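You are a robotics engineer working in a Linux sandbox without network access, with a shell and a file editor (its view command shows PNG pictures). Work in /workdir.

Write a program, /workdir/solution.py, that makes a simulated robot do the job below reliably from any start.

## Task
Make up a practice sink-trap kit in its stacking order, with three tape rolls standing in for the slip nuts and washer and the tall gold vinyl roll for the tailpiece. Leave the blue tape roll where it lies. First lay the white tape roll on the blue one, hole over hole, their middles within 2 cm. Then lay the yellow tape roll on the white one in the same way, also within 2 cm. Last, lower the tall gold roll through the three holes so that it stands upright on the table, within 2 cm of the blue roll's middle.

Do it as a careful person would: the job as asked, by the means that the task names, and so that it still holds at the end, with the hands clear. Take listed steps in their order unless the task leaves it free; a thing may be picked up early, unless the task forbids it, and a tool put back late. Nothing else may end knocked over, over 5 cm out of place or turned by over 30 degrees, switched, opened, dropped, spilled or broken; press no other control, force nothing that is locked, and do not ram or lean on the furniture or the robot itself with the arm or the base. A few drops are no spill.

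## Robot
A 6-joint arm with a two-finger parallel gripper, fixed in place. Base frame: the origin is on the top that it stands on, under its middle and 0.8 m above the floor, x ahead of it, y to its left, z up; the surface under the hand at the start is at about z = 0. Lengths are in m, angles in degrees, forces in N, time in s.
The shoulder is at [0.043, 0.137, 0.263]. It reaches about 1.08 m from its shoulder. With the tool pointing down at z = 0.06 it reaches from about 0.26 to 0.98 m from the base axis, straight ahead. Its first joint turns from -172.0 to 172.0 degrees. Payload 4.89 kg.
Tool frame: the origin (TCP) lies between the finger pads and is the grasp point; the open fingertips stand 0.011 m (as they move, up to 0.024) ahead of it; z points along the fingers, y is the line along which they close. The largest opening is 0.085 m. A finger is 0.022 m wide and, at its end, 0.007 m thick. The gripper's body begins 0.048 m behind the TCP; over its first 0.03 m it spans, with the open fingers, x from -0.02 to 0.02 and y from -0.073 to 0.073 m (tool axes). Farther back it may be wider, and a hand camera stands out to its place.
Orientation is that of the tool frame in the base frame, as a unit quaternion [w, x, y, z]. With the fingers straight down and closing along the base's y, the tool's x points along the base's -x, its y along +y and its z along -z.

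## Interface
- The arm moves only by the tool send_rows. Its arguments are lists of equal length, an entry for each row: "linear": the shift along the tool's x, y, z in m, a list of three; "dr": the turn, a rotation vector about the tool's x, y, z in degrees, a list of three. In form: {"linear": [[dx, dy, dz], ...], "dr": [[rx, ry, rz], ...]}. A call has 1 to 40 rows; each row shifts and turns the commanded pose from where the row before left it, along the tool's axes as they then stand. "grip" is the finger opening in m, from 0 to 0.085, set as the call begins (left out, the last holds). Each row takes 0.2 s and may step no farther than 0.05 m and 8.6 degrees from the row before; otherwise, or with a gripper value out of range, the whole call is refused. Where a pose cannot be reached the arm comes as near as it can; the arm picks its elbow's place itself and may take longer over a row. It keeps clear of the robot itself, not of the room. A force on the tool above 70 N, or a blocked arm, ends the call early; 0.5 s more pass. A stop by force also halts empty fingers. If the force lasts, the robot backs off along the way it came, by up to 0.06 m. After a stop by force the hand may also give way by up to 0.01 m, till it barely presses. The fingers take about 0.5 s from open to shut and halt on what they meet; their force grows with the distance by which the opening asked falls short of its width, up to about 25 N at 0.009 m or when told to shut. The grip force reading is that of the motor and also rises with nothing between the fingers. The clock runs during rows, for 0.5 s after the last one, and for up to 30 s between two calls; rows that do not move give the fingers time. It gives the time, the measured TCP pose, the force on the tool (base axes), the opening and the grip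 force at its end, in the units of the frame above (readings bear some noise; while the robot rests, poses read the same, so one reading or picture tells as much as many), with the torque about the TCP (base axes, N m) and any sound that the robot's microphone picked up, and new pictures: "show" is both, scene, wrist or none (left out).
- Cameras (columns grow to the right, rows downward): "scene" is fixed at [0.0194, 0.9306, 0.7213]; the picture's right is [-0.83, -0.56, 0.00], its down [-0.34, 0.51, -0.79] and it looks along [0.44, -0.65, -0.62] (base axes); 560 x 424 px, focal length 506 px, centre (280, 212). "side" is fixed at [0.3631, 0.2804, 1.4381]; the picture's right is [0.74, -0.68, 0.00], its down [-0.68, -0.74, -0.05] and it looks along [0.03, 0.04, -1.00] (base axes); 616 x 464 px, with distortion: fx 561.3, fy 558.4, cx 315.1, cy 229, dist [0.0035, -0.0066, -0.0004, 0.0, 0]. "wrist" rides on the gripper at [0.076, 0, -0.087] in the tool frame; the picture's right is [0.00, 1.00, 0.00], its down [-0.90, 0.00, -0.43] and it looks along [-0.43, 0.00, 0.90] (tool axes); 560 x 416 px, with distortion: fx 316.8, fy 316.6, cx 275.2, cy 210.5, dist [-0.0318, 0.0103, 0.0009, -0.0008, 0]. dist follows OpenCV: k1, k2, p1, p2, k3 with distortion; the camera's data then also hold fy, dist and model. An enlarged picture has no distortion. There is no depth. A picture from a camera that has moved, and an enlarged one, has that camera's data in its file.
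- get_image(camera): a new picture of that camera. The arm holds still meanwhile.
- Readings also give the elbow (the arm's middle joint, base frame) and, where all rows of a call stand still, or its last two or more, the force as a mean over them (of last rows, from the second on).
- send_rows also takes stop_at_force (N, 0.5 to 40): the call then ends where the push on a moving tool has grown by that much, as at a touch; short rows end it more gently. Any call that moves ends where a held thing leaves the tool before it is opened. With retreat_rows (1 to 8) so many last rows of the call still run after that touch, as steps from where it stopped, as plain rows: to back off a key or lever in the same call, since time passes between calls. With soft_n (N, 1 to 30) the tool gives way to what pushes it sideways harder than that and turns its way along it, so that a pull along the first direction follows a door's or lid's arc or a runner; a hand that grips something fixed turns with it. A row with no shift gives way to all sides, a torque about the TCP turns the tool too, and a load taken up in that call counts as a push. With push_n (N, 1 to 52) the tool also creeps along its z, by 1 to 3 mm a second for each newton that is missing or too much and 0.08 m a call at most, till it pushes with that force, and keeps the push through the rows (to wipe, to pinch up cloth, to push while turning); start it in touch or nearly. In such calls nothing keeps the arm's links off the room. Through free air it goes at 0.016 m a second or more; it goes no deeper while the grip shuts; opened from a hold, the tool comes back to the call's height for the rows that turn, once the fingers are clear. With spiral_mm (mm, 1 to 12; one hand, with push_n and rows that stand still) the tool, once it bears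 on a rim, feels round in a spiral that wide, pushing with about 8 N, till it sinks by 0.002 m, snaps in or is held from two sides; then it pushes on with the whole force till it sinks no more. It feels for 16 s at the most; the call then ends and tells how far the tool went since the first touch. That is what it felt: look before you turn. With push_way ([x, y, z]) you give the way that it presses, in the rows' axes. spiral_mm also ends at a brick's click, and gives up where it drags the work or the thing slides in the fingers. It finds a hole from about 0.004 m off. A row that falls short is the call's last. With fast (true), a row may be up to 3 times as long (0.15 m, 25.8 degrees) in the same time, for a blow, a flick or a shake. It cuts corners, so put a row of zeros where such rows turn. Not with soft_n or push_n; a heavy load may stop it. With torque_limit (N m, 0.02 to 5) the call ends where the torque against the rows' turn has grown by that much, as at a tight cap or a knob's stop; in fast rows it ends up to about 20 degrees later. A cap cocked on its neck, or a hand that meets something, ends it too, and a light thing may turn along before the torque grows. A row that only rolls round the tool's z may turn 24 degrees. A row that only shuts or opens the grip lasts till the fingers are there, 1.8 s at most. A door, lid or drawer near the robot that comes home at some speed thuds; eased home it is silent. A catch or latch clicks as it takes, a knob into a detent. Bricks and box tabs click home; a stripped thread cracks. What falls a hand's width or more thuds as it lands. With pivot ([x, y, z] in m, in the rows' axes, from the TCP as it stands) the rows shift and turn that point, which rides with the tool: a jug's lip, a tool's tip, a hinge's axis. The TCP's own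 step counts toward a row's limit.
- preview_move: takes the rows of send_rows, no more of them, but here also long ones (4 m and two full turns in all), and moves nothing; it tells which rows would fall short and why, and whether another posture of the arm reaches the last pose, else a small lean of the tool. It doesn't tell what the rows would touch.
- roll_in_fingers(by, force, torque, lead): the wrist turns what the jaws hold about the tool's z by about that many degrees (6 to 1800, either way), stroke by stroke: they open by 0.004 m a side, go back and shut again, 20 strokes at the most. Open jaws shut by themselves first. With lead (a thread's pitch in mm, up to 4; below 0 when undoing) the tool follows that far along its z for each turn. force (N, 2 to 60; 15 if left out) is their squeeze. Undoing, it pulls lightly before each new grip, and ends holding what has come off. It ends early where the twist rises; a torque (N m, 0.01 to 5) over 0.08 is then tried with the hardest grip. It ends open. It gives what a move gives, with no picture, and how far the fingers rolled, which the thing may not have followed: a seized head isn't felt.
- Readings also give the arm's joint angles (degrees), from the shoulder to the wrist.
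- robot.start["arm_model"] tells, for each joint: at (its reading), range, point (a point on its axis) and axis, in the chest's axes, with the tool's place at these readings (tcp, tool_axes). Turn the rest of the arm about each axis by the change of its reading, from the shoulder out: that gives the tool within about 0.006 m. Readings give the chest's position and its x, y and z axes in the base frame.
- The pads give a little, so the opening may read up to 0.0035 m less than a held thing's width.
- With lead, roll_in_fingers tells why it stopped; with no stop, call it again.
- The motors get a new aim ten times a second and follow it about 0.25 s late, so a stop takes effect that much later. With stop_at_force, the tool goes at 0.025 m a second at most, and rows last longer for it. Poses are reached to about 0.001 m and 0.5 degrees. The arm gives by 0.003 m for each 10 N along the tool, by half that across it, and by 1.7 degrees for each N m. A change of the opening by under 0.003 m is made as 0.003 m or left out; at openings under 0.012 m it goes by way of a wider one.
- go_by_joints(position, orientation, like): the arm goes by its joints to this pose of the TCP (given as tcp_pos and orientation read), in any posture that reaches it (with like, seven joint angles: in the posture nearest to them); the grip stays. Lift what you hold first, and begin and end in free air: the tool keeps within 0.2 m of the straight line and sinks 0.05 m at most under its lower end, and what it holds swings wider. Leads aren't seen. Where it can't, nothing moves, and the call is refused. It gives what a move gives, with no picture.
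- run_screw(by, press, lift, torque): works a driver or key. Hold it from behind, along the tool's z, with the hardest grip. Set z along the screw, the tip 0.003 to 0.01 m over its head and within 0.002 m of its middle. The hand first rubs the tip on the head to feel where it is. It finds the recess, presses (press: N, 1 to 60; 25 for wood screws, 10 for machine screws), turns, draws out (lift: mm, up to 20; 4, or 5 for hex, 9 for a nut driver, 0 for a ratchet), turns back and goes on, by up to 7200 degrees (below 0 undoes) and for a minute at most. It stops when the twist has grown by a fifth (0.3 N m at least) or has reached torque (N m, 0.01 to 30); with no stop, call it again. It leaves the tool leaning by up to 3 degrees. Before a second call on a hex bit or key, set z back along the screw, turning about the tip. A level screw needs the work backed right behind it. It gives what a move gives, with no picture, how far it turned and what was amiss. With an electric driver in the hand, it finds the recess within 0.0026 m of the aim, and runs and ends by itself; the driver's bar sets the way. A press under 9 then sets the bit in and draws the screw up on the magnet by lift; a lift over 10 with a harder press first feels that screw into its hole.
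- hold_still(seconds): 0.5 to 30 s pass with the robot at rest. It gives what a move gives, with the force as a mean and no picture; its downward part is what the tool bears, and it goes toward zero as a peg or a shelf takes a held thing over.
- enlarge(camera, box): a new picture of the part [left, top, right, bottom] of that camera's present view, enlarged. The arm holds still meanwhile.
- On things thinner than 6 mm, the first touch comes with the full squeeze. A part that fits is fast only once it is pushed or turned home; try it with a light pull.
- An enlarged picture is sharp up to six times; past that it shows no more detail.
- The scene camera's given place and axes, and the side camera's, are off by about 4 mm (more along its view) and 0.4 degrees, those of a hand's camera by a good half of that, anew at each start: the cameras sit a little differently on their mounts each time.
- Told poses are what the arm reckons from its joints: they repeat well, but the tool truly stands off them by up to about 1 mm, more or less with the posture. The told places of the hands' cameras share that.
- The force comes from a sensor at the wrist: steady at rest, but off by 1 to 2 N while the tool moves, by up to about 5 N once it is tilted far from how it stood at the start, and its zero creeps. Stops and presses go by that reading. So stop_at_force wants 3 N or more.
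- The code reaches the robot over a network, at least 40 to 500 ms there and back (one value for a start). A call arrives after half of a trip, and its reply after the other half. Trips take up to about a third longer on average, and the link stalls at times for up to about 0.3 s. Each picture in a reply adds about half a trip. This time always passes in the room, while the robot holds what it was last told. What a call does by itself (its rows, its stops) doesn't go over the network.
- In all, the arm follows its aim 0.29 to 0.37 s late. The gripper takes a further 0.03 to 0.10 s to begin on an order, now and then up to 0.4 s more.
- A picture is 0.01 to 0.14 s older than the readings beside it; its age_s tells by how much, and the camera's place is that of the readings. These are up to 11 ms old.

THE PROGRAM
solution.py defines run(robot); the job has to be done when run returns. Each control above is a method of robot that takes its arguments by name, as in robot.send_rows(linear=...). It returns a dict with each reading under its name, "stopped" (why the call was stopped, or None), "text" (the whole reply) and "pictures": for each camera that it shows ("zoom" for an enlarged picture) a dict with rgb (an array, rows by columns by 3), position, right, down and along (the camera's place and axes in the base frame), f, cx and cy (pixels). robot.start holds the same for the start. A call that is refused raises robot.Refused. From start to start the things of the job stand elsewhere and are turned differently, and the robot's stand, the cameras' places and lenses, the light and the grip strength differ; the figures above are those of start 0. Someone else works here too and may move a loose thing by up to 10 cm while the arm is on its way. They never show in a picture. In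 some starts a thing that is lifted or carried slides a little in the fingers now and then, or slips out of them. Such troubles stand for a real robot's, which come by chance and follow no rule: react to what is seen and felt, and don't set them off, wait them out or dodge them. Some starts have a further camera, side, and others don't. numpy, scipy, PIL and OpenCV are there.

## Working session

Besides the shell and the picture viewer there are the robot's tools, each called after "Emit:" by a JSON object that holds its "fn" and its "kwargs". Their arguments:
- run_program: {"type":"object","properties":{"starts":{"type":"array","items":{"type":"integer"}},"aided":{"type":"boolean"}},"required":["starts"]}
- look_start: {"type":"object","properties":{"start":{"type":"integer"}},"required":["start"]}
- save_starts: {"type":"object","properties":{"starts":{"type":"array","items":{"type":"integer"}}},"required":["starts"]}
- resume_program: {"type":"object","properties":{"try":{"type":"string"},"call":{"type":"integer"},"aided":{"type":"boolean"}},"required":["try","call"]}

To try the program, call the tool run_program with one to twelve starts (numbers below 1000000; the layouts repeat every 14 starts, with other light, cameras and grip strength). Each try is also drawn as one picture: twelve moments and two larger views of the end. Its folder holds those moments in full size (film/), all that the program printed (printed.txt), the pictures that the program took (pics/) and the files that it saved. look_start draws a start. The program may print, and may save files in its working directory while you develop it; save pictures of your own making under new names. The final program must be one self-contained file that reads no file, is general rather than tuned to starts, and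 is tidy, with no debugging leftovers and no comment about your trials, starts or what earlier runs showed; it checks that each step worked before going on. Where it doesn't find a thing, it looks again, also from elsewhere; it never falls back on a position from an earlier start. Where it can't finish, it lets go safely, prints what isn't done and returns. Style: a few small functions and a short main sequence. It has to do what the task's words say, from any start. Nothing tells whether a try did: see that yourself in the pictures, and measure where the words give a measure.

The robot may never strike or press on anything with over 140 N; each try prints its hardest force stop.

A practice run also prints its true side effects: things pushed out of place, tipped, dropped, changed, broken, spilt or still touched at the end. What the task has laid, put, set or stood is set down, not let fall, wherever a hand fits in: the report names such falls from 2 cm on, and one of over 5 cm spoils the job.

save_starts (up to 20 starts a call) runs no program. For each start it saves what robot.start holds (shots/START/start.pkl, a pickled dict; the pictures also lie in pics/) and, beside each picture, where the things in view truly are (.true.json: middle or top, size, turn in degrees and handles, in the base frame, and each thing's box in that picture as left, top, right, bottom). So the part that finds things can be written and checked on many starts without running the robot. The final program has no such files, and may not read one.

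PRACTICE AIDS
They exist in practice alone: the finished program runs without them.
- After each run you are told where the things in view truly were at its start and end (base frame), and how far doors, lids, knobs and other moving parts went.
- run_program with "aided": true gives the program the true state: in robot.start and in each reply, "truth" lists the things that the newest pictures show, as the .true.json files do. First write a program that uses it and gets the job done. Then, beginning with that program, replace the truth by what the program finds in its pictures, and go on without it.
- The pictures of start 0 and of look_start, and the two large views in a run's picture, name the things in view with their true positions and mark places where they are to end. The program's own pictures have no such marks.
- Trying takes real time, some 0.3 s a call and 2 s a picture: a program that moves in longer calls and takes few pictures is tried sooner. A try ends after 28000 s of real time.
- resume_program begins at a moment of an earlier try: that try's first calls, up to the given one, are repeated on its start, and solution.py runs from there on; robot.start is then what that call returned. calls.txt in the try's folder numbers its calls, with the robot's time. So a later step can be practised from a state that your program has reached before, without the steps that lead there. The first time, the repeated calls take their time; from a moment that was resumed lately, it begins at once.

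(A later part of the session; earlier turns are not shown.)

```bash
cd /workdir && sed -n 1,450p solution.py
```

```text
"""Lay the white and the yellow tape roll on the blue one and stand the gold roll in their holes.

A pose of the hand is [x, y, z, yaw, lean]: the TCP, the heading of the hand camera, and the
lean of the fingers about their closing line (degrees). Leaning keeps the pads upright, so it
adds reach and takes the arm round obstacles without tilting what is held.
"""
from collections import namedtuple
from contextlib import suppress
from itertools import islice, product

import cv2
import numpy as np
from scipy.ndimage import gaussian_filter1d, map_coordinates, maximum_filter
from scipy.optimize import least_squares
from scipy.spatial import cKDTree
from scipy.spatial.transform import Rotation

ROLL_RADIUS, ROLL_CORE, ROLL_HOLE, ROLL_HEIGHT = 0.056, 0.041, 0.038, 0.025
ROLL_WALL = (ROLL_RADIUS + ROLL_HOLE) / 2
TUBE_RADIUS, TUBE_HOLE, TUBE_HEIGHT = 0.0225, 0.0183, 0.305
ROLLS = ("blue", "white", "yellow")
ORDER = (*ROLLS, "gold")
# Warmth is log(red / blue), relative to the table: the tape's range, and its step to the card core.
TAPE = {"blue": (-3.0, -0.45, 0.4), "white": (-0.13, 0.11, 0.12), "yellow": (0.7, 4.0, -0.3)}

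UP = np.array([0.0, 0.0, 1.0])
OPEN, PLAY = 0.085, 0.026  # the fingers' widest opening, and by how much they open round a thing
TUBE_GRIP = 0.032  # how far below its top the gold roll is held
VIEW_HEIGHT, HOVER = 0.44, 0.14
CENTRED = 0.014  # how far a placed thing may seem to be off the middle of those under it
YAWS, LEANS = np.arange(-180.0, 180, 6), np.arange(-44.0, 45, 4)
TUBE_LEANS = np.arange(-16.0, 13, 4)  # at these the hand camera sees the stack past the held gold roll
POSE_SCALE = np.array([1, 1, 1, 0.002, 0.003])  # weighs degrees against metres
BLOCKED = 1000  # the cost from which a pose is ruled out
ROUNDS = 10
MAP_CELL, MAP_REACH = 0.01, 1.4
STAND_POLE, STAND_PLATE = (-0.085, -0.16), ((-0.12, -0.22), (0.165, 0.13))
# Balls (x, y, z, radius in the tool frame) that enclose the hand, its box and its camera.
HAND = np.array(
    [(0, side * y, z, r) for y, z, r in ((0.035, 0.006, 0.015), (0.046, -0.025, 0.02), (0.05, -0.06, 0.025))
     for side in (1, -1)]
    + [(0, 0, z, 0.045) for z in np.arange(-0.08, -0.27, -0.04)]
    + [(-0.042, 0, -0.08, 0.032), (0.085, 0, -0.095, 0.03)])

Thing = namedtuple("Thing", "top axis")  # the middle of its top face, and its axis


class Trouble(Exception):
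    """A step did not work out."""


def unit(v):
    return v / np.linalg.norm(v, axis=-1, keepdims=True)


def dot(a, b):
    return np.sum(a * b, axis=-1)


def apart(a, b):
    """The distance between points, seen from above."""
    return np.linalg.norm(np.asarray(a)[..., :2] - np.asarray(b)[..., :2], axis=-1)


def off_segment(points, start, end):
    """The distance of points from the line between start and end."""
    way = end - start
    share = np.clip((points - start) @ way / (way @ way + 1e-9), 0, 1)
    return np.linalg.norm(points - start - share[..., None] * way, axis=-1)


def ramp(value, start, end):
    return np.clip((value - start) / (end - start), 0, 1)


def spokes(count, axis=UP):
    """Unit vectors all round an axis."""
    angle = np.linspace(0, 2 * np.pi, count, endpoint=False)[:, None]
    first = unit(np.cross(axis, [1, 0, 0] if abs(axis[0]) < 0.9 else [0, 1, 0]))
    return np.cos(angle) * first + np.sin(angle) * np.cross(axis, first)


def frames(poses):
    """The tool's axes, as columns, for poses."""
    turns = Rotation.from_euler("ZY", poses[..., 3:].reshape(-1, 2) * [1, -1], degrees=True)
    return (turns.as_matrix() * [-1, 1, -1]).reshape(*poses.shape[:-1], 3, 3)


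def raised(pose, by):
    return pose + [0, 0, by, 0, 0]


# ---------------------------------------------------------------- seeing

class View:
    """A picture that can be read at points of the room."""

    def __init__(self, picture):
        self.picture, self.eye, self.rgb = picture, picture["position"], picture["rgb"]
        logs = np.log(self.rgb.astype(np.float32) + 6)
        warmth, light = logs[..., 0] - logs[..., 2], logs[..., 1]
        grey = (abs(warmth) < 0.25) & (light > np.percentile(light, 40))
        self.warmth = warmth - (np.median(warmth[grey]) if grey.any() else 0)
        self.light = light - np.percentile(light, 70)

    def pixels(self, points):
        p, ray = self.picture, points - self.eye
        depth = np.maximum(ray @ p["along"], 1e-3)
        x, y = ray @ p["right"] / depth, ray @ p["down"] / depth
        k1, k2, p1, p2, k3 = p.get("dist", np.zeros(5))
        q = np.minimum(x * x + y * y, 2)
        gain = 1 + q * (k1 + q * (k2 + q * k3))
        return (p["cx"] + p["f"] * (x * gain + 2 * p1 * x * y + p2 * (q + 2 * x * x)),
                p["cy"] + p.get("fy", p["f"]) * (y * gain + 2 * p2 * x * y + p1 * (q + 2 * y * y)))

    def read(self, layer, points):
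        """A layer's values at points; NaN outside the picture."""
        u, v = self.pixels(points)
        return map_coordinates(layer, [v, u], order=1, cval=np.nan)

    def at_height(self, point, height):
        """The point at this height that shows at the same place."""
        ray = point - self.eye
        return np.r_[self.eye[:2] + ray[:2] * (height - self.eye[2]) / ray[2], height]

    def floor_points(self, height, stride):
        """Points at this height, about one for every stride pixels."""
        p = self.picture
        v, u = np.mgrid[0:self.rgb.shape[0]:stride, 0:self.rgb.shape[1]:stride].reshape(2, -1, 1)
        rays = p["along"] + ((u - p["cx"]) * p["right"] + (v - p["cy"]) * p["down"]) / p["f"]
        rays = rays[rays[:, 2] < -0.1]
        points = self.eye + rays * (height - self.eye[2]) / rays[:, 2:]
        return points[(apart(points, [0, 0]) < 1.3) & (apart(points, [0, 0]) > 0.2)]


def roll_score(view, colour, tops, axis=UP, count=24):
    """The share of a roll's top face, tape round a card core, that shows at these places."""
    low, high, step = TAPE[colour]
    ring = lambda layer, radius: view.read(layer, tops[..., None, :] + radius * spokes(count, axis))
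    tape, core = ring(view.warmth, 0.0475), ring(view.warmth, 0.038)
    match = ramp(tape, low - 0.05, low) * ramp(tape, high + 0.05, high) * ramp(core - tape, step / 4, step)
    if colour == "white":
        light = ring(view.light, 0.0475)
        match *= ramp(light, -0.6, -0.3) * ramp(light - ring(view.light, 0.038), 0, 0.15)
        match *= ramp(light - ring(view.light, 0.062), -0.12, 0.02)
    return np.nan_to_num(match).mean(-1)


def tube_score(view, feet, axes=UP):
    """The share of the gold roll's outline that shows if it runs from these feet along these axes."""
    def edge(points, out):
        inner, outer = (view.read(view.warmth, points + TUBE_RADIUS * share * out) for share in (0.6, 1.45))
        return np.nan_to_num(ramp(inner, 0.3, 0.6) * ramp(inner - outer, 0.1, 0.35))

    feet, axes = feet[..., None, :], axes[..., None, :]
    spine = feet + axes * np.linspace(0.012, TUBE_HEIGHT - 0.012, 12)[:, None]
    sight = unit(feet - view.eye)
    across, fan = unit(np.cross(axes, sight)), np.radians([-50, -25, 0, 25, 50])[:, None]
    out = np.sin(fan) * across + np.cos(fan) * np.cross(across, sight)
    slant = np.arccos(abs(dot(axes, sight)))[..., None]
    end = feet + axes * TUBE_RADIUS * np.tan(slant / 2)  # seen from the side, the foot's outline is flatter
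    return np.minimum(edge(spine, across), edge(spine, -across)).mean(-1) * (0.7 + 0.3 * edge(end, out).mean(-1))


def rim_score(view, tops):
    """The share of the gold roll's open end, a tan rim round a dark hole, that shows at these places."""
    ring = lambda layer, radius: view.read(layer, tops[..., None, :] + radius * spokes(16))
    warmth = ring(view.warmth, 0.0204)
    match = ramp(ring(view.light, 0.0204) - ring(view.light, 0.015), 0.2, 0.6)
    match *= ramp(warmth, 0.05, 0.2) * ramp(warmth, 0.75, 0.55) * ramp(ring(view.light, 0.008), -0.3, -0.7)
    return np.nan_to_num(match).mean(-1)


def best_place(score, places):
    """The middle of the best patch of these places, and its score."""
    if not len(places):
        return np.zeros(3), 0.0
    scores = score(places)
    patch = (scores >= 0.95 * scores.max()) & (apart(places, places[scores.argmax()]) < 0.04)
    return places[patch].mean(0), scores.max()


def around(point, radius, step):
    x, y = np.meshgrid(*[np.arange(-radius, radius + step / 2, step)] * 2)
    inside = np.hypot(x, y) <= radius
    return point + np.c_[x[inside], y[inside], 0 * x[inside]]


def edge_rays(view, name, thing, span):
    """Rays to the edge between tape and core, or between the gold roll's rim and hole."""
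    radius = TUBE_HOLE if name == "gold" else ROLL_CORE
    out = spokes(72, thing.axis)
    points = thing.top + out[:, None] * (radius + np.linspace(-span, span, 33))[:, None]
    if name == "gold":
        profile, least, valid = view.read(view.light, points), 0.3, True
    else:
        low, high, step = TAPE[name]
        tape, light = (view.read(layer, thing.top + 0.049 * out) for layer in (view.warmth, view.light))
        profile, least = -np.minimum((view.read(view.warmth, points) - tape[:, None]) / step, 2.5), 0.7
        valid = (tape > low) & (tape < high) & (light > -1.3)
    slope = np.nan_to_num(gaussian_filter1d(profile, 2, order=1))
    peak = slope.argmax(1)
    valid &= (peak > 1) & (peak < 31) & (np.clip(slope, 0, None).sum(1) > least)
    return unit(points[np.arange(72), peak][valid] - view.eye), radius


def fit_circle(view, name, thing, free):
    """Fit the first so many of x, y, height and the two tilts of a thing's top to its edge."""
    def moved(d):
        d = np.r_[d, np.zeros(5 - free)]
        return Thing(thing.top + d[:3], unit(thing.axis + [d[3], d[4], 0]))

    def misses(d):
        top, axis = moved(d)
        hits = view.eye + rays * ((top - view.eye) @ axis / (rays @ axis))[:, None]
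        return np.r_[np.linalg.norm(hits - top, axis=1) - radius, 0.002 * d[3:]]

    for span in (0.007, 0.006, 0.004, 0.004):
        rays, radius = edge_rays(view, name, thing, span)
        if len(rays) >= 6 * free:
            limit = np.array([0.02, 0.02, 0.02, 0.3, 0.3])[:free]
            thing = moved(least_squares(misses, 0 * limit, bounds=(-limit, limit), x_scale=limit, loss="cauchy",
                                        f_scale=0.0007).x)
    return thing


def stereo_points(left, right, step=0.002):
    """Points of the room from two hand-camera views taken side by side."""
    baseline = np.linalg.norm(right.eye - left.eye)
    across = unit((right.eye - left.eye) * [1, 1, 0])
    ahead = np.cross(UP, across)
    s, t = np.meshgrid(np.arange(-0.72, 0.6, step), np.arange(-0.6, 0.6, step))
    ground = left.eye * [1, 1, 0] + s[..., None] * across + t[..., None] * ahead
    flat, shown = [], []
    for view in (left, right):
        u, v = np.float32(view.pixels(ground))
        rows, columns = view.rgb.shape[:2]
        flat.append(cv2.remap(view.rgb, u, v, cv2.INTER_LINEAR, borderMode=cv2.BORDER_REPLICATE))
        shown.append((u > 4) & (u < columns - 5) & (v > 3) & (v < 0.59 * rows))  # above the fingers
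    used = shown[0].any(1)
    matcher = cv2.StereoSGBM_create(-28, 96, 7, P1=1200, P2=7000, disp12MaxDiff=1, uniquenessRatio=15,
                                    speckleWindowSize=120, speckleRange=1, mode=cv2.STEREO_SGBM_MODE_HH)
    shift = matcher.compute(flat[0][used], flat[1][used]) / 16
    partner = np.clip(np.arange(s.shape[1]) - shift, 0, s.shape[1] - 1).astype(int)
    good = (shift > -28) & (shift * step > -0.8 * baseline) & shown[0][used]
    good &= np.take_along_axis(shown[1][used], partner, 1)
    ground, shift = ground[used][good], shift[good, None] * step
    return ground + (left.eye - ground) * shift / (baseline + shift)


class Table:
    """What is known of the table: the four things, and the height of everything else."""

    def __init__(self):
        self.things = {}
        self.laid = set()  # what the hand has set down on its seat
        self.homes = []  # where the things were first found
        self.skew = np.zeros(3)  # by how much the scene camera misplaces the gold roll
        self.cells = np.stack(np.meshgrid(*[np.arange(-MAP_REACH, MAP_REACH, MAP_CELL)] * 2, indexing="ij"), -1)
        self.heights = np.full(self.cells.shape[:2], -np.inf)

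    def add_points(self, points):
        index = np.rint((points[:, :2] + MAP_REACH) / MAP_CELL).astype(int)
        inside = ((index >= 0) & (index < len(self.cells))).all(1)
        cell, z = np.ravel_multi_index(index[inside].T, self.heights.shape), points[inside, 2]
        order = np.lexsort((z, cell))
        cell, z = cell[order], z[order]
        backed = cell[:-5] == cell[5:]  # a height counts once six points of its cell reach it
        np.maximum.at(self.heights.ravel(), cell[:-5][backed], z[:-5][backed])
        self.heights[apart(self.cells, [0, 0]) < 0.27] = -np.inf
        self.heights[((self.cells > STAND_PLATE[0]) & (self.cells < STAND_PLATE[1])).all(-1)] = 0.1

    def distance(self, name, points):
        """How far points are from a thing's outline, seen from above."""
        top, axis = self.things[name]
        length, radius = (TUBE_HEIGHT, TUBE_RADIUS) if name == "gold" else (0, ROLL_RADIUS)
        return off_segment(points[..., :2], top[:2], (top - length * axis)[:2]) - radius

    def fallen(self, name):
        return name == "gold" and self.things[name].axis[2] < 0.5

    def under(self, name):
        """The cells that a thing takes up in the map."""
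        near = self.distance(name, self.cells) < (0.033 if name == "gold" else 0.018)
        return near & (self.heights < self.things[name].top[2] + 0.05)

    def take(self, name):
        """Note that a thing has left its place."""
        self.heights[self.under(name)] = 0
        return self.things.pop(name)

    def obstacles(self, without):
        """A tree of points that fill the clutter and the tape rolls."""
        tall = self.heights > 0.024
        for name in self.things:
            tall &= ~self.under(name)
        levels = [np.c_[self.cells[tall], self.heights[tall] - drop] for drop in np.arange(0, 0.45, 0.015)]
        levels += [thing.top + ROLL_RADIUS * spokes(24, thing.axis) for name, thing in self.things.items()
                   if name in ROLLS and name not in without]
        points = np.vstack(levels)
        return cKDTree(points[points[:, 2] > 0])

    def resting_height(self, name, top):
        """How high a tape roll's top is if it lies flat here, on the table or on an earlier roll."""
        return ROLL_HEIGHT + max((thing.top[2] for other, thing in self.things.items()
                                  if other in ROLLS[:ROLLS.index(name)] and apart(thing.top, top) < 0.05), default=0)

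    def seat(self, name):
        """Where a thing's top is to be in the finished kit."""
        under = ORDER[:ORDER.index(name)]
        middle = np.mean([self.things[other].top[:2] for other in under], axis=0)
        return np.r_[middle, TUBE_HEIGHT if name == "gold" else (len(under) + 1) * ROLL_HEIGHT]

    def seated(self, name):
        under = ORDER[:ORDER.index(name)]
        if not {name, *under} <= (self.laid | {"blue"}) & set(self.things):
            return False
        top, axis = self.things[name]
        offset = max(apart(top, self.things[other].top) for other in (["blue"] if name == "gold" else under))
        return offset < CENTRED and abs(top[2] - self.seat(name)[2]) < 0.01 and axis[2] == 1


# ---------------------------------------------------------------- moving

class Arm:
    """The robot, with a model of its links."""

    def __init__(self, robot):
        self.robot, self.now = robot, robot.start
        model = robot.start["arm_model"]
        points, axes, tcp = (np.array(model[key]) for key in ("point", "axis", "tcp"))
        self.base = points[0] + robot.start["chest position"]
        self.upper_arm, self.forearm = np.linalg.norm(np.cross(points[[3, 4]] - points[[1, 3]], axes[1]), axis=1)
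        self.offset = (points[5] - points[0]) @ axes[1]
        self.wrist, self.hand = abs(axes[[5, 6]] @ (tcp - points[5]))
        self.load = np.zeros((0, 4))  # balls round what is held
        self.held = self.grasp = None
        self.failed = []  # poses at which a move or a grasp failed
        self.foot = self.base  # where the lower end of the held thing last was

    @property
    def frame(self):
        return Rotation.from_quat(np.roll(self.now["orientation"], -1)).as_matrix()

    @property
    def pose(self):
        x, y, z = self.frame.T
        return np.r_[self.now["tcp_pos"], np.degrees([np.arctan2(-y[0], y[1]), np.arctan2(-x[2], -z[2])])]

    def to_polar(self, pose):
        """A pose as radius, bearing, height, yaw from the bearing, and lean."""
        bearing = np.degrees(np.arctan2(*(pose[:2] - self.base[:2])[::-1]))
        return np.array([apart(pose, self.base), bearing, pose[2], (pose[3] - bearing + 195) % 360 - 195, pose[4]])

    def from_polar(self, polar):
        radius, bearing, z, twist, lean = np.asarray(polar, float).T
        return np.stack([self.base[0] + radius * np.cos(np.radians(bearing)),
                         self.base[1] + radius * np.sin(np.radians(bearing)), z, bearing + twist, lean], -1)

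    def posture(self, poses):
        """For each pose: balls round hand, load and links, their radii, and a cost for nearing the arm's limits."""
        axes = frames(poses)
        centre = poses[:, :3] - self.hand * axes[..., 2]
        x, y, _ = (centre - self.base).T
        swing = np.arctan2(y, x) - np.arcsin(np.minimum(self.offset / np.hypot(x, y), 1))
        out = np.c_[np.cos(swing), np.sin(swing), 0 * swing]
        side = np.cross(UP, out)
        link = unit(np.cross(axes[..., 2], side))
        wrist = centre - self.wrist * link
        reach, rise = dot(wrist - self.base, out), wrist[:, 2] - self.base[2]
        a, b, c = self.upper_arm, self.forearm, np.hypot(reach, rise)
        bend = np.degrees(np.arccos(np.clip((c * c - a * a - b * b) / (2 * a * b), -1, 1)))
        lift = np.arctan2(rise, reach) + np.arccos(np.clip((c * c + a * a - b * b) / (2 * a * c), -1, 1))
        elbow = self.base + a * (np.cos(lift)[:, None] * out + np.sin(lift)[:, None] * UP)
        roll = np.degrees(np.arctan2(dot(axes[..., 1], link), dot(axes[..., 1], np.cross(link, axes[..., 2]))))

        held = np.vstack([HAND, self.load])
        balls, radii = [poses[:, None, :3] + held[:, :3] @ axes.transpose(0, 2, 1)], list(held[:, 3])
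        for start, end, count, radius in (
                (centre, wrist, 3, 0.05), (wrist + 0.02 * side, wrist - 0.14 * side, 5, 0.055),
                (wrist - 0.12 * side, elbow, 12, 0.05), (elbow + 0.138 * side, self.base + 0.138 * side, 8, 0.062),
                (elbow, elbow + 0.16 * side, 5, 0.07)):
            balls.append(np.linspace(start, end, count, axis=1))
            radii += [radius] * count
        balls, radii = np.concatenate(balls, 1), np.array(radii)
        pole = (apart(balls, STAND_POLE) - radii).min(1)
        possible = (bend > 9) & (bend < 156) & (abs(roll) < 166) & (abs(swing) < np.radians(165)) & (pole > 0.02)
        possible &= abs(dot(axes[..., 2], side)) < 0.88  # short of the wrist's dead point
        possible &= (balls[:, 6:len(HAND), 2] - HAND[6:, 3]).min(1) > 0.005
        possible &= (balls[:, len(HAND):, 2] > 0.008).all(1)
        limits = np.array([ramp(bend, 25, 9), ramp(bend, 148, 156), ramp(abs(roll), 150, 166), ramp(pole, 0.06, 0.02)])
        return balls, radii, np.where(possible, 3 * np.sum(limits ** 2, axis=0), 10 * BLOCKED)

    def line(self, start, goal, shares):
        a, b = self.to_polar(start), self.to_polar(goal)
        return self.from_polar(a + (b - a) * np.asarray(shares)[:, None])

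    def rows(self, poses):
        """The rows that take the tool from where it is through these poses."""
        places = np.vstack([self.now["tcp_pos"], poses[:, :3]])
        turns = Rotation.from_matrix(np.concatenate([[self.frame], frames(poses)]))
        back = turns[:-1].inv()
        return {"linear": back.apply(np.diff(places, axis=0)).tolist(),
                "dr": (back * turns[1:]).as_rotvec(degrees=True).tolist()}

    def send(self, rows, **options):
        self.now = self.robot.send_rows(**rows, **options)
        if len(self.load):
            self.foot = self.pose[:3] + self.frame @ self.load[-1, :3]
            if self.now["finger_gap"] < 0.008 or "left the tool" in self.now["text"]:
                self.load = self.load[:0]
                raise Trouble(f"the {self.held} roll slipped out of the fingers")

    def glide(self, goal, **options):
        """Go straight to a pose, easing in and out; slower with something in the hand."""
        step = 0.025 if len(self.load) else 0.04
        for _ in range(6):  # a long way takes several calls
            way = self.line(self.pose, goal, np.linspace(0, 1, 11))
            rows = self.rows(way[1:])
            count = np.pi / 2 * max(10 * np.linalg.norm(rows["linear"], axis=1).max() / step,
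                                    10 * np.linalg.norm(rows["dr"], axis=1).max() / 7)
            share = min(1, 35 / max(count, 1))
            ease = np.sin(np.linspace(0, np.pi / 2, int(count * share) + 3)[1:]) ** 2
            self.send(self.rows(self.line(self.pose, goal, share * np.r_[ease, 1, 1])), **options)
            if reason := self.now["stopped"]:
                self.failed.append(self.pose)
                back = 0.05 / max(np.linalg.norm(self.pose[:3] - way[0, :3]), 0.05)
                self.send(self.rows(self.line(self.pose, way[0], np.linspace(0, back, 21)[1:])))
                raise Trouble(f"a move was {reason}")
            if share == 1:
                break
        if np.linalg.norm(self.pose[:3] - goal[:3]) > 0.012:
            raise Trouble("the arm fell short of a pose")

    def feel_to(self, goal, step, force):
        """Creep to a pose, and tell whether something was touched first."""
        count = int(min(np.linalg.norm(goal[:3] - self.pose[:3]) / step, 39)) + 1
        self.send(self.rows(self.line(self.pose, goal, np.linspace(0, 1, count + 1)[1:])), stop_at_force=force)
        return bool(self.now["stopped"])

    def grip(self, opening):
        self.send({"linear": [[0, 0, 0]] * 4, "dr": [[0, 0, 0]] * 4}, grip=opening)
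        return self.now["finger_gap"]

    def view(self, camera="wrist"):
        return View(self.robot.get_image(camera=camera)["pictures"][camera])


def pose_costs(arm, table, poses, without=()):
    """How near each pose comes to the gold roll, the clutter and the end of the reach."""
```

```bash
cd /workdir && sed -n 450,900p solution.py
```

```text
    """How near each pose comes to the gold roll, the clutter and the end of the reach."""
    balls, radii, cost = arm.posture(poses)
    possible = cost < BLOCKED
    gaps = table.obstacles(without).query(balls[possible], distance_upper_bound=0.11)[0] - radii
    cost[possible] += np.sum(np.clip((0.03 - gaps) / 0.015, 0, 4) ** 2 + 30 * ramp(gaps, 0.008, -0.008), axis=1)
    if "gold" in table.things and "gold" not in without:
        top, axis = table.things["gold"]
        gap = (off_segment(balls, top, top - TUBE_HEIGHT * axis) - radii - TUBE_RADIUS).min(1)
        cost += np.clip((0.065 - gap) / 0.015, 0, None) ** 2 + BLOCKED * np.clip((0.02 - gap) / 0.015, 0, None) ** 2
    return cost + sum(40 * (np.linalg.norm((poses - pose) * POSE_SCALE, axis=1) < 0.035) for pose in arm.failed)


def plan_way(arm, table, goal, dice):
    """The corners of a clear way to a pose: straight if that will do, else the best of many detours."""
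    def rate(ways):
        polar = np.linspace(ways[:, :-1], ways[:, 1:], 24, axis=2).reshape(-1, 5)
        poses = arm.from_polar(polar).reshape(len(ways), -1, 5)
        steps = np.linalg.norm(np.diff(poses, axis=1) * POSE_SCALE, axis=2)
        costs = pose_costs(arm, table, poses.reshape(-1, 5)).reshape(len(ways), -1)
        height = 25 * bool(len(arm.load)) * (poses[:, 1:, 2] - ends[:, 2].min())  # a load is best carried low
        return costs, np.sum((costs[:, 1:] + height + 2) * steps, axis=1)

    ends = np.array([arm.to_polar(arm.pose), arm.to_polar(goal)])
    costs = rate(np.linspace(*ends, 4)[None])[0][0]
    if costs.max() <= min(max(costs[0], costs[-1]) + 2, BLOCKED):
        return [goal]
    shares = np.c_[np.zeros(150), dice.uniform([0, 0.5], [0.5, 1], (150, 2)), np.ones(150)]
    ways = ends[0] + shares[..., None] * (ends[1] - ends[0])
    ways[:, 1:3, 2] += dice.uniform(0, 0.35, (150, 1))
    for spread in (1, 1, 0.6, 0.3):
        ways[1:, 1:3] += spread * dice.normal(size=ways[1:, 1:3].shape) * [0.06, 5, 0.05, 12, 0]
        ways[..., 2] = np.clip(ways[..., 2], ends[:, 2].min(), 0.56)
        costs, totals = rate(ways)
        ways = np.repeat(ways[[totals.argmin()]], 60, axis=0)
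    return list(arm.from_polar(ways[0, 1:])) if costs[totals.argmin(), 4:].max() < BLOCKED else []


def travel(arm, table, goal):
    """Go to a pose by a clear way that the arm can follow."""
    dice = np.random.default_rng(0)
    for _ in range(3):
        corners = plan_way(arm, table, goal, dice)
        legs = [arm.line(a, b, np.linspace(0, 1, 14)[1:]) for a, b in zip([arm.pose, *corners], corners)]
        if legs and "would fall short" not in arm.robot.preview_move(**arm.rows(np.vstack(legs)))["text"]:
            for corner in corners:
                arm.glide(corner)
            return
    raise Trouble("there is no clear way for the arm")


# ---------------------------------------------------------------- looking

def spot(view, name):
    """Search a whole view for a thing; give matches and their scores (the gold roll standing, and lying)."""
    if name != "gold":
        top, score = best_place(lambda tops: roll_score(view, name, tops), view.floor_points(ROLL_HEIGHT, 2))
        return [(Thing(top, UP), score)]
    found = []
    for axis in (UP, *spokes(120)):
        feet = view.floor_points(0 if axis[2] else TUBE_RADIUS, 3)
        middle = view.read(view.warmth, feet + axis * TUBE_HEIGHT * np.array([0.1, 0.5, 0.9])[:, None, None])
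        foot, score = best_place(lambda feet: tube_score(view, feet, axis), feet[(middle > 0.5).all(0)])
        found.append((Thing(foot + TUBE_HEIGHT * axis, axis), score))
    standing, lying = found[0], max(found[1:], key=lambda pair: pair[1])
    return [standing, lying] if standing[1] > 0.8 * lying[1] else [lying, standing]


def measure(table, view, name, close=True):
    """Find a thing near its last place; a close view also gives a tape roll's height and tilt."""
    def match(top, axis, radius):
        score = lambda tops: rim_score(view, tops) if name == "gold" else roll_score(view, name, tops, axis)
        top, best = best_place(score, around(top, radius, 0.0025))
        return Thing(top, axis), best

    def lies_flat(fit):
        rests = abs(fit.top[2] - table.resting_height(name, fit.top)) < 0.017
        return fit.axis[2] > np.cos(np.radians(7)) and (rests or not close)

    matches = [match(*table.things[name], 0.13)]
    if close and name != "gold" and matches[0][1] < 0.8:
        tops = [view.at_height(matches[0][0].top, height) for height in (0.025, 0.04, 0.06, 0.08)]
        axes = [UP, *unit(UP + 0.25 * spokes(8)), *unit(UP + 0.55 * spokes(10))]
        matches.append(max((match(top, axis, 0.03) for top in tops for axis in axes), key=lambda pair: pair[1]))
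    found = [thing for thing, score in matches if score > 0.4]
    if not found:
        return False
    thing = found[0]
    if name != "gold":
        thing = max((fit_circle(view, name, guess, 5 if close else 2) for guess in found),
                    key=lambda fit: roll_score(view, name, *fit) + fit.axis[2] / 2 + 0.1 * lies_flat(fit))
        if lies_flat(thing):
            thing = Thing(view.at_height(thing.top, table.resting_height(name, thing.top)), UP)
    table.take(name)
    table.things[name] = fit_circle(view, name, thing, 2)
    return True


def look_down(arm, table, radius, bearing):
    """Map the heights round a place from a pair of views, and give one of them."""
    stand = np.clip(radius - 0.06, 0.47, 0.74)
    lean = np.clip(np.degrees(np.arctan2(radius - stand, VIEW_HEIGHT)) - 6, -22, 20)
    pose = arm.from_polar([stand, bearing, VIEW_HEIGHT, 0, lean])
    shift = np.r_[0.032 * frames(pose)[:, 1], 0, 0]
    travel(arm, table, pose - shift)
    left = arm.view()
    arm.glide(pose + shift)
    right = arm.view()
    table.add_points(stereo_points(left, right))
    return right


def locate(arm, table, name):
    """Look at a thing's last place from above; tell whether it is there or near."""
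    top, axis = table.things[name]
    view = look_down(arm, table, *arm.to_polar(np.r_[top - table.fallen(name) * axis * TUBE_HEIGHT / 2, 0, 0])[:2])
    if not table.fallen(name):
        return measure(table, view, name, close=False)
    table.things[name], score = spot(view, name)[0]
    return score > 0.6


def search(arm, table, name):
    """Find a thing with the fixed cameras, or else from one place after another."""
    def views():
        here = arm.to_polar(arm.pose)[:2]
        yield from (arm.view(camera) for camera in arm.robot.start["pictures"] if camera != "wrist")
        middle = arm.to_polar(np.r_[arm.robot.start["tcp_pos"], 0, 0])[1] + 15
        for station in (here, *product((0.62, 0.9, 0.36), middle + np.array([0, 30, -30]))):
            with suppress(Trouble):
                yield look_down(arm, table, *station)

    table.things.pop(name, None)
    for thing, score in (match for view in views() for match in spot(view, name)):
        if score > 0.45:
            table.things[name] = thing
            if locate(arm, table, name):
                return
            del table.things[name]
    raise Trouble(f"the {name} roll is not to be found")


def survey(arm, table):
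    """Make sure of the four things, from the top of the kit down, and map the heights round them."""
    for name in reversed(ORDER):
        covered = name in table.things and any(
            apart(table.things[upper].top, table.things[name].top) < 0.08 for upper in ROLLS[ORDER.index(name) + 1:])
        if not covered and not (name in table.things and locate(arm, table, name)):
            search(arm, table, name)
    if not table.homes:
        table.homes = [thing.top for thing in table.things.values()]
        bearings = [arm.to_polar(np.r_[top, 0, 0])[1] for top in table.homes]
        for station in ((0.33, np.mean(bearings)), (0.36, min(bearings) - 25), (0.62, min(bearings) - 15)):
            look_down(arm, table, *station)
    watch_tube(arm, table)


def watch_tube(arm, table):
    """Follow the standing gold roll with the scene camera; tell whether it has been moved."""
    def match(tops):
        return np.minimum(rim_score(view, tops), tube_score(view, tops - TUBE_HEIGHT * UP))

    if table.fallen("gold"):
        return False
    view, top = arm.view("scene"), table.things["gold"].top
    seen, score = best_place(match, around(top + table.skew, 0.14, 0.003))
    if score < 0.5:
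        return False
    if apart(seen, top + table.skew) < (0.02 if table.skew.any() else 0.05):
        table.skew = seen - top
        return False
    table.take("gold")
    table.things["gold"] = Thing(seen - table.skew, UP)
    return True


# ---------------------------------------------------------------- handling

def fingertip_drop(lean):
    """How far the shut fingers reach below the TCP, and a margin."""
    return 0.023 * np.cos(np.radians(lean)) + 0.011 * np.sin(np.radians(abs(lean))) + 0.003


def grasp_poses(name, thing, grasps):
    """Poses for grasps (yaw, lean against the thing's axis, side): on a tape roll's wall, or round the gold roll."""
    yaw, lean, side = np.atleast_2d(grasps).T
    forward = thing.axis[0] * np.cos(np.radians(yaw)) + thing.axis[1] * np.sin(np.radians(yaw))
    poses = np.c_[np.tile(thing.top, (len(yaw), 1)), yaw, np.degrees(np.arctan2(-forward, thing.axis[2]))]
    if name == "gold":
        reach = np.outer(TUBE_GRIP - 0.005 * np.sin(np.radians(abs(lean))), UP)
    else:
        reach = np.c_[0.012 * np.sin(np.radians(lean)), ROLL_WALL * side, ROLL_HEIGHT - fingertip_drop(lean)]
    poses += np.c_[dot(frames(poses), reach[:, None]), 0 * lean, lean]
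    poses[:, 2] = np.maximum(poses[:, 2], fingertip_drop(poses[:, 4]) - 0.002)
    return poses


def lookout(poses):
    """Poses above grasps, drawn back at a strong lean so that the hand camera has the thing in view."""
    above = raised(poses, HOVER)
    above[..., :2] -= 0.11 * ramp(abs(poses[..., 4:]), 12, 40) * frames(poses)[..., :2, 2]
    return above


def grasp_costs(arm, table, name, thing, grasps):
    """How awkward grasps are; the pads have to lie along the thing's axis."""
    poses = grasp_poses(name, thing, grasps.reshape(-1, 3))
    twist = (poses[:, 3] - arm.to_polar(np.r_[thing.top, 0, 0])[1] + 195) % 360 - 180
    near = [other for other, (top, _) in table.things.items() if other == name or apart(top, thing.top) < 0.03]
    cost = pose_costs(arm, table, poses, near) + pose_costs(arm, table, lookout(poses), near) / 3
    cost += sum(arm.posture(raised(poses, by))[2] / 3 for by in (0.06, HOVER))
    cost += (poses[:, 4] / 28) ** 2 + (twist / 250) ** 2 + (frames(poses)[..., 1] @ thing.axis / 0.04) ** 2
    wrists = (poses[:, :3] - 0.3 * frames(poses)[..., 2])[:, :2]  # best kept between the base and the work
    cost += 50 * ramp(np.min([off_segment(wrists, arm.base[:2], home[:2]) for home in table.homes], 0), 0.22, 0.34)
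    return cost.reshape(grasps.shape[:-1])


def choose_grasp(arm, table, name, goal):
    """The grasp that suits both the thing's place and its goal, or None."""
    ends, leans = [table.things[name]], TUBE_LEANS if name == "gold" else LEANS
    if table.fallen(name):  # its top is the end that fell away from its foot
        top, axis = ends[0]
        ends = sorted([*ends, Thing(top - TUBE_HEIGHT * axis, -axis)], key=lambda end: -apart(end.top, arm.foot))
        leans = 2 * LEANS
    grasps = np.stack(np.meshgrid(YAWS, leans, (-1, 1), indexing="ij"), -1)
    cost = np.array([grasp_costs(arm, table, name, end, grasps) + 60 * rank for rank, end in enumerate(ends)])
    cost += grasp_costs(arm, table, name, Thing(goal, UP), grasps).min(0)
    end, *grasp = np.unravel_index(cost.argmin(), cost.shape)
    table.things[name] = ends[end]
    return grasps[tuple(grasp)] if cost.min() < BLOCKED / 3 else None


def turn_grasp(arm, table, name, goal):
    """Choose the yaw at which the held thing is best set down; tell whether one will do."""
    grasps = np.array([[yaw, *arm.grasp[1:]] for yaw in YAWS])
    cost = grasp_costs(arm, table, name, Thing(goal, UP), grasps)
    arm.grasp = grasps[cost.argmin()]
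    return cost.min() < BLOCKED


def rise(arm, by):
    """Go straight up, as far as the arm reaches."""
    way = np.linspace(arm.pose, raised(arm.pose, by), 12)
    way = way[arm.posture(way)[2] < BLOCKED]
    if len(way):
        arm.glide(way[-1])


def release(arm):
    """Let go with little play, so that nothing is nudged, and open fully once above it."""
    arm.load = arm.load[:0]
    arm.grip(min(arm.now["finger_gap"] + PLAY, OPEN))
    rise(arm, HOVER)
    arm.grip(OPEN)


def inspect(arm, table, name, grasp):
    """Measure a thing from above a grasp on it; tell whether it is there or near."""
    travel(arm, table, lookout(grasp_poses(name, table.things[name], grasp)[0]))
    return table.fallen(name) or measure(table, arm.view(), name)


def approach(arm, table, name, goal):
    """Come over a thing till it is seen where it was expected; give a grasp that will do at its goal too."""
    for _ in range(5):
        grasp, expected = choose_grasp(arm, table, name, goal), table.things[name]
        if grasp is None:
            raise Trouble(f"there is no clear grasp on the {name} roll")
        if not inspect(arm, table, name, grasp):
            raise Trouble(f"the {name} roll is no longer there")
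        top, axis = table.things[name]
        in_place = apart(top, expected.top) < 0.015 and axis @ expected.axis > 0.995
        if in_place and (name == "gold" or not watch_tube(arm, table)):
            return grasp
    raise Trouble(f"the {name} roll does not stay put")


def pick(arm, table, name, goal):
    """Take a thing and lift it."""
    grasp, thing = approach(arm, table, name, goal), table.things[name]
    pose = grasp_poses(name, thing, grasp)[0]
    width = 2 * TUBE_RADIUS if name == "gold" else ROLL_RADIUS - ROLL_HOLE
    arm.glide(raised(pose, 0.05), grip=width + PLAY)
    arm.feel_to(pose, 0.004, 5)
    if arm.pose[2] - pose[2] > 0.008 or abs(arm.grip(0) - width) > 0.008:
        arm.failed.append(pose)
        del table.things[name]
        release(arm)
        raise Trouble(f"the fingers did not shut on the {name} roll")
    if name == "gold":
        balls, radius = np.linspace(thing.top, thing.top - (TUBE_HEIGHT - 0.02) * thing.axis, 10), 0.025
    else:
        balls, radius = thing.top - 0.0125 * thing.axis + 0.045 * spokes(12, thing.axis), 0.015
    arm.load = np.c_[(balls - pose[:3]) @ frames(pose), np.full(len(balls), radius)]
    arm.held, arm.grasp = name, grasp
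    table.laid.discard(name)
    table.take(name)
    arm.glide(raised(pose, HOVER))


def set_down(arm, table, goal, slack):
    """Lower the held thing, which may have slid by the slack, and let it go at its goal; tell whether it got there."""
    pose = grasp_poses(arm.held, Thing(goal, UP), arm.grasp)[0]
    hover = raised(pose, HOVER if arm.held == "gold" else 0.07)
    travel(arm, table, hover)
    touched = arm.feel_to(raised(pose, 0.006), 0.003, 4) or arm.feel_to(raised(pose, -0.03), 0.001, 3)
    if not touched or arm.pose[2] - pose[2] > slack:
        arm.glide(hover)
        return False
    table.things[arm.held] = Thing(goal, UP)
    release(arm)
    return True


def peek(arm, table, top):
    """Take a view of a tape roll's top past the held thing."""
    yaw, lean, side = arm.grasp
    if arm.held == "gold":
        poses = raised(grasp_poses("gold", Thing(table.seat("gold"), UP), arm.grasp), HOVER)
    else:
        poses = np.array([np.r_[top - frames(np.r_[top, yaw + turn, lean]) @ [x, 0.03 * side, z], yaw + turn, lean]
                          for turn in (0, 20, -20, 40, -40, 70, -70) for z in (0.15, 0.2) for x in (0.04, 0, 0.08)])
    travel(arm, table, poses[np.argmin(pose_costs(arm, table, poses) + 0.2 * np.arange(len(poses)))])
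    return arm.view()


def assemble(arm, table, name):
    """Bring a thing to its seat and check that it sits there."""
    base = ORDER[ORDER.index(name) - 1]
    if table.fallen(name):
        raise Trouble("the gold roll has fallen over")
    pick(arm, table, name, table.seat(name))
    for _ in range(4):
        seen = table.things[base]
        turn_grasp(arm, table, name, table.seat(name))
        view = peek(arm, table, seen.top)
        if not measure(table, view, base, close=name != "gold") or base != "blue" and not table.seated(base):
            raise Trouble(f"the {base} roll is no longer in its place")
        moved = name != "gold" and watch_tube(arm, table) or apart(seen.top, table.things[base].top) > 0.015
        if not moved and set_down(arm, table, table.seat(name), slack=0.06 if name == "gold" else 0.03):
            table.laid.add(name)
            break
    if not (name in table.laid and inspect(arm, table, name, arm.grasp) and table.seated(name)):
        raise Trouble(f"the {name} roll did not come to its seat")


def free_places(arm, table, name):
    """Tops for a thing on bare table in the work area, the smoothest and most out of the others' way first."""
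    rough = maximum_filter(np.minimum(abs(table.heights), 1), footprint=apart(np.indices((13, 13)).T, [6, 6]) < 6.5)
    free = (rough < 0.024) & (apart(table.cells[..., None, :], table.homes).min(-1) < 0.15)
    places = table.cells[free]
    cost = 30 * rough[free] + apart(places, arm.pose) + 3 * (abs(apart(places, arm.base) - 0.65) > 0.2)
    for other in set(table.things) - {name}:
        cost += 10 * (table.distance(other, places) < 0.1)
        cost -= 3 * np.minimum(off_segment(places, arm.base[:2], table.things[other].top[:2]), 0.22)
    while len(places) and np.isfinite(cost.min()):
        place = places[cost.argmin()]
        yield np.r_[place, TUBE_HEIGHT if name == "gold" else ROLL_HEIGHT]
        cost[apart(places, place) < 0.08] = np.inf


def put_aside(arm, table):
    """Set the held thing down on bare table or, failing that, right where it is."""
    for goal in islice(free_places(arm, table, arm.held), 8):
        with suppress(Trouble):
            if len(arm.load) and turn_grasp(arm, table, arm.held, goal) and set_down(arm, table, goal, slack=0.06):
                return
    for _ in range(5):
        if not len(arm.load) or arm.feel_to(raised(arm.pose, -0.1), 0.003, 4):
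            break
    release(arm)


def clear_way(arm, table, name):
    """Move later things aside that lie on this one or its seat, or bar every grasp; stand a fallen roll up."""
    for other in reversed(ORDER[ORDER.index(name):]):
        if other == name:
            move = table.fallen(name)
        else:
            move = table.distance(other, np.array([table.seat(name), table.things[name].top])).min() < ROLL_RADIUS
            move |= other == "gold" and choose_grasp(arm, table, name, table.seat(name)) is None
        if move:
            pick(arm, table, other, next(free_places(arm, table, other), table.things[other].top))
            put_aside(arm, table)
            survey(arm, table)


def free_hand(arm, table):
    """Leave the hand empty and open above the things."""
    if len(arm.load):
        put_aside(arm, table)
    elif arm.pose[2] < VIEW_HEIGHT - 0.1:
        release(arm)
    arm.grip(OPEN)


def check_kit(arm, table):
    """Make sure that the stack still lies round the gold roll, and take the hand well clear."""
    if not (measure(table, arm.view(), "yellow", close=False) and all(map(table.seated, ORDER[1:]))):
        raise Trouble("the stack has shifted")
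    rise(arm, 0.05)


def run(robot):
    arm, table = Arm(robot), Table()
    for _ in range(ROUNDS):
        try:
            free_hand(arm, table)
            survey(arm, table)
            for name in ORDER[1:]:
                if not table.seated(name):
                    clear_way(arm, table, name)
                    assemble(arm, table, name)
            check_kit(arm, table)
            print("Done: the kit is made up.")
            return
        except (Trouble, robot.Refused) as trouble:
            print("Trouble:", trouble)
    with suppress(Trouble, robot.Refused):
        free_hand(arm, table)
    print("Not done:", ", ".join(f"the {name} roll is not in place" for name in ORDER[1:] if not table.seated(name)))
```

```bash
cd /workdir && ls runs | tail -12; d=$(ls -d runs/*019*220*); ls $d $d/pics | head -150; cat $d/printed.txt; cat tmp/pv.py; cat tmp/t18.py
```

```text
018_start109
018_start110
018_start111
018_start112
018_start113
019_start214
019_start215
019_start216
019_start217
019_start218
019_start219
019_start220
runs/019_start220:
calls.txt
film
film.png
pics
printed.txt
solution.py

runs/019_start220/pics:
000_scene.json
000_scene.png
000_side.json
000_side.png
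000_wrist.json
000_wrist.png
002_scene.json
002_scene.png
006_wrist.json
006_wrist.png
008_wrist.json
008_wrist.png
009_scene.json
009_scene.png
012_wrist.json
012_wrist.png
015_wrist.json
015_wrist.png
016_scene.json
016_scene.png
019_wrist.json
019_wrist.png
022_wrist.json
022_wrist.png
023_scene.json
023_scene.png
026_wrist.json
026_wrist.png
029_wrist.json
029_wrist.png
032_wrist.json
032_wrist.png
035_wrist.json
035_wrist.png
039_wrist.json
039_wrist.png
041_wrist.json
041_wrist.png
045_wrist.json
045_wrist.png
047_wrist.json
047_wrist.png
048_scene.json
048_scene.png
055_wrist.json
055_wrist.png
056_scene.json
056_scene.png
065_wrist.json
065_wrist.png
066_scene.json
066_scene.png
078_wrist.json
078_wrist.png
085_wrist.json
085_wrist.png
086_scene.json
086_scene.png
098_wrist.json
098_wrist.png
099_scene.json
099_scene.png
110_wrist.json
110_wrist.png
116_wrist.json
116_wrist.png
124_wrist.json
124_wrist.png
136_wrist.json
136_wrist.png
137_wrist.json
137_wrist.png
141_wrist.json
141_wrist.png
143_wrist.json
143_wrist.png
147_wrist.json
147_wrist.png
149_wrist.json
149_wrist.png
150_scene.json
150_scene.png
153_wrist.json
153_wrist.png
169_wrist.json
169_wrist.png
172_wrist.json
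172_wrist.png
175_wrist.json
175_wrist.png
177_wrist.json
177_wrist.png
178_scene.json
178_scene.png
183_wrist.json
183_wrist.png
184_scene.json
184_scene.png
194_wrist.json
194_wrist.png
195_scene.json
195_scene.png
205_wrist.json
205_wrist.png
210_wrist.json
210_wrist.png
217_scene.json
217_scene.png
220_wrist.json
220_wrist.png
222_wrist.json
222_wrist.png
225_wrist.json
225_wrist.png
227_wrist.json
227_wrist.png
228_scene.json
228_scene.png
231_wrist.json
231_wrist.png
237_scene.json
237_scene.png
240_wrist.json
240_wrist.png
242_wrist.json
242_wrist.png
245_wrist.json
245_wrist.png
247_wrist.json
247_wrist.png
248_scene.json
248_scene.png
251_wrist.json
251_wrist.png
258_wrist.json
258_wrist.png
269_wrist.json
269_wrist.png
271_wrist.json
271_wrist.png
Trouble: the stack has shifted
Trouble: the gold roll slipped out of the fingers
Trouble: the gold roll slipped out of the fingers
Done: the kit is made up.
import cv2,numpy as np,json,sys
sys.path[:0]=['/workdir']
from src import *
def view(run,n,cam='wrist'):
    d=f'/workdir/runs/{run}/pics/{n}_{cam}'
    j=json.load(open(d+'.json')); p={k:(np.array(v) if isinstance(v,list) else v) for k,v in j.items()}
    p['rgb']=cv2.imread(d+'.png')[...,::-1]; return View(p)
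import pickle,sys,glob,numpy as np
sys.path[:0]=['/workdir','/workdir/tmp']
from src import *
for f in sorted(glob.glob('/workdir/runs/01[345]*/log.pkl')):
    D=pickle.load(open(f,'rb'))['log']
    if D[-1]['stack'][0]!='rise': continue
    e=[e for e in D if e['call']=='get_image'][-1]
    T=Table(); T.things={k:Thing(*x) for k,x in D[-1]['things'].items()}; T.laid=set(ORDER[1:]); old=T.things['yellow'].top
    v=View(e['pics']['wrist']); ok=measure(T,v,'yellow',close=False); t=T.things
    print(f.split('/')[-2],ok,'score %.2f shift %.1f'%(roll_score(v,'yellow',t['yellow'].top),1e3*apart(old,t['yellow'].top)),[T.seated(n) for n in ORDER[1:]],
      'w-b %.1f y-w %.1f y-b %.1f g-b %.1f'%tuple(1e3*apart(t[a].top,t[b].top) for a,b in(('white','blue'),('yellow','white'),('yellow','blue'),('gold','blue'))))
```

View /workdir/runs/019_start220/film.png

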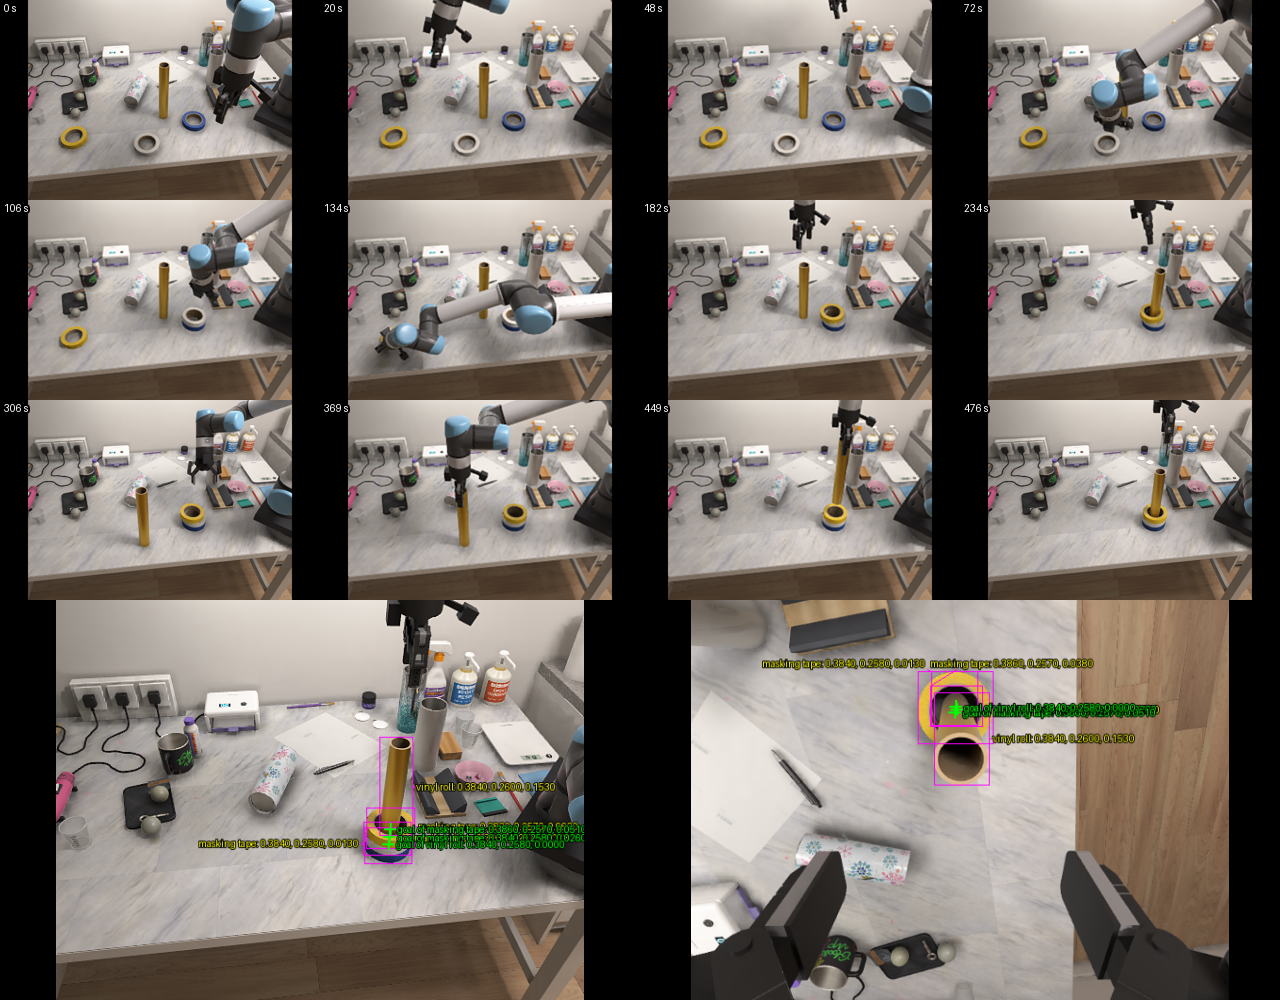

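```bash
cd /workdir && sed -n 105,275p runs/019_start220/calls.txt | cut -c1-150
```

```text
105 210.1 s send_rows
106 213.2 s send_rows
107 215.3 s send_rows
108 218.2 s send_rows
109 220.3 s send_rows
110 220.7 s preview_move
111 222.5 s send_rows
112 222.9 s get_image
113 223.5 s get_image
114 225.6 s send_rows
115 226.0 s preview_move
116 228.2 s send_rows
117 228.6 s get_image
118 231.1 s send_rows
119 231.4 s get_image
120 232.2 s preview_move
121 234.4 s send_rows
122 234.8 s get_image
123 237.3 s send_rows
124 237.7 s get_image
125 238.4 s get_image
126 239.7 s preview_move
127 242.0 s send_rows
128 242.3 s get_image
129 245.0 s send_rows
130 248.7 s send_rows
131 250.8 s send_rows
132 254.2 s send_rows
133 254.7 s preview_move
134 260.0 s send_rows
135 269.0 s send_rows
136 271.7 s send_rows
137 273.7 s send_rows
138 276.6 s send_rows
139 278.7 s send_rows
140 279.1 s preview_move
141 281.6 s send_rows
142 282.0 s get_image
143 284.4 s send_rows
144 284.9 s get_image
145 285.6 s preview_move
146 289.3 s send_rows
147 289.7 s get_image
148 292.1 s send_rows
149 292.5 s get_image
150 293.3 s get_image
151 295.0 s preview_move
152 298.3 s send_rows
153 302.4 s send_rows
154 305.1 s send_rows
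155 305.5 s get_image
156 306.1 s get_image
157 308.9 s send_rows
158 312.5 s send_rows
159 314.6 s send_rows
160 318.1 s send_rows
161 319.4 s preview_move
162 322.2 s send_rows
163 325.5 s send_rows
164 327.6 s send_rows
165 328.0 s get_image
166 328.7 s get_image
167 329.4 s preview_move
168 334.2 s send_rows
169 339.7 s send_rows
170 341.8 s send_rows
171 344.7 s send_rows
172 346.8 s send_rows
173 347.2 s preview_move
174 349.3 s send_rows
175 349.7 s get_image
176 351.3 s preview_move
177 354.2 s send_rows
178 359.5 s send_rows
179 361.8 s send_rows
180 362.2 s get_image
181 364.9 s send_rows
182 368.5 s send_rows
183 370.8 s send_rows
184 373.6 s send_rows
185 376.1 s send_rows
186 376.5 s get_image
187 377.7 s preview_move
188 380.2 s send_rows
189 380.6 s get_image
190 383.0 s send_rows
191 383.4 s get_image
192 384.2 s preview_move
193 388.0 s send_rows
194 388.4 s get_image
195 390.9 s send_rows
196 391.2 s get_image
197 392.1 s get_image
198 392.8 s preview_move
199 396.2 s send_rows
200 396.7 s get_image
201 399.4 s send_rows
202 403.1 s send_rows
203 405.3 s send_rows
204 407.8 s send_rows
205 410.3 s send_rows
206 410.7 s get_image
207 412.0 s preview_move
208 414.4 s send_rows
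209 414.9 s get_image
210 417.4 s send_rows
211 417.8 s get_image
212 418.6 s preview_move
213 422.2 s send_rows
214 422.7 s get_image
215 425.2 s send_rows
216 425.6 s get_image
217 426.2 s get_image
218 427.1 s preview_move
219 430.5 s send_rows
220 430.9 s get_image
221 433.6 s send_rows
222 437.3 s send_rows
223 439.3 s send_rows
224 442.8 s send_rows
225 443.2 s preview_move
226 448.5 s send_rows
227 448.9 s get_image
228 449.6 s preview_move
229 451.5 s send_rows
230 460.7 s send_rows
231 463.0 s send_rows
232 465.1 s send_rows
233 467.9 s send_rows
234 470.1 s send_rows
235 470.5 s preview_move
236 472.4 s send_rows
237 472.8 s get_image
238 473.4 s get_image
239 475.7 s send_rows
```

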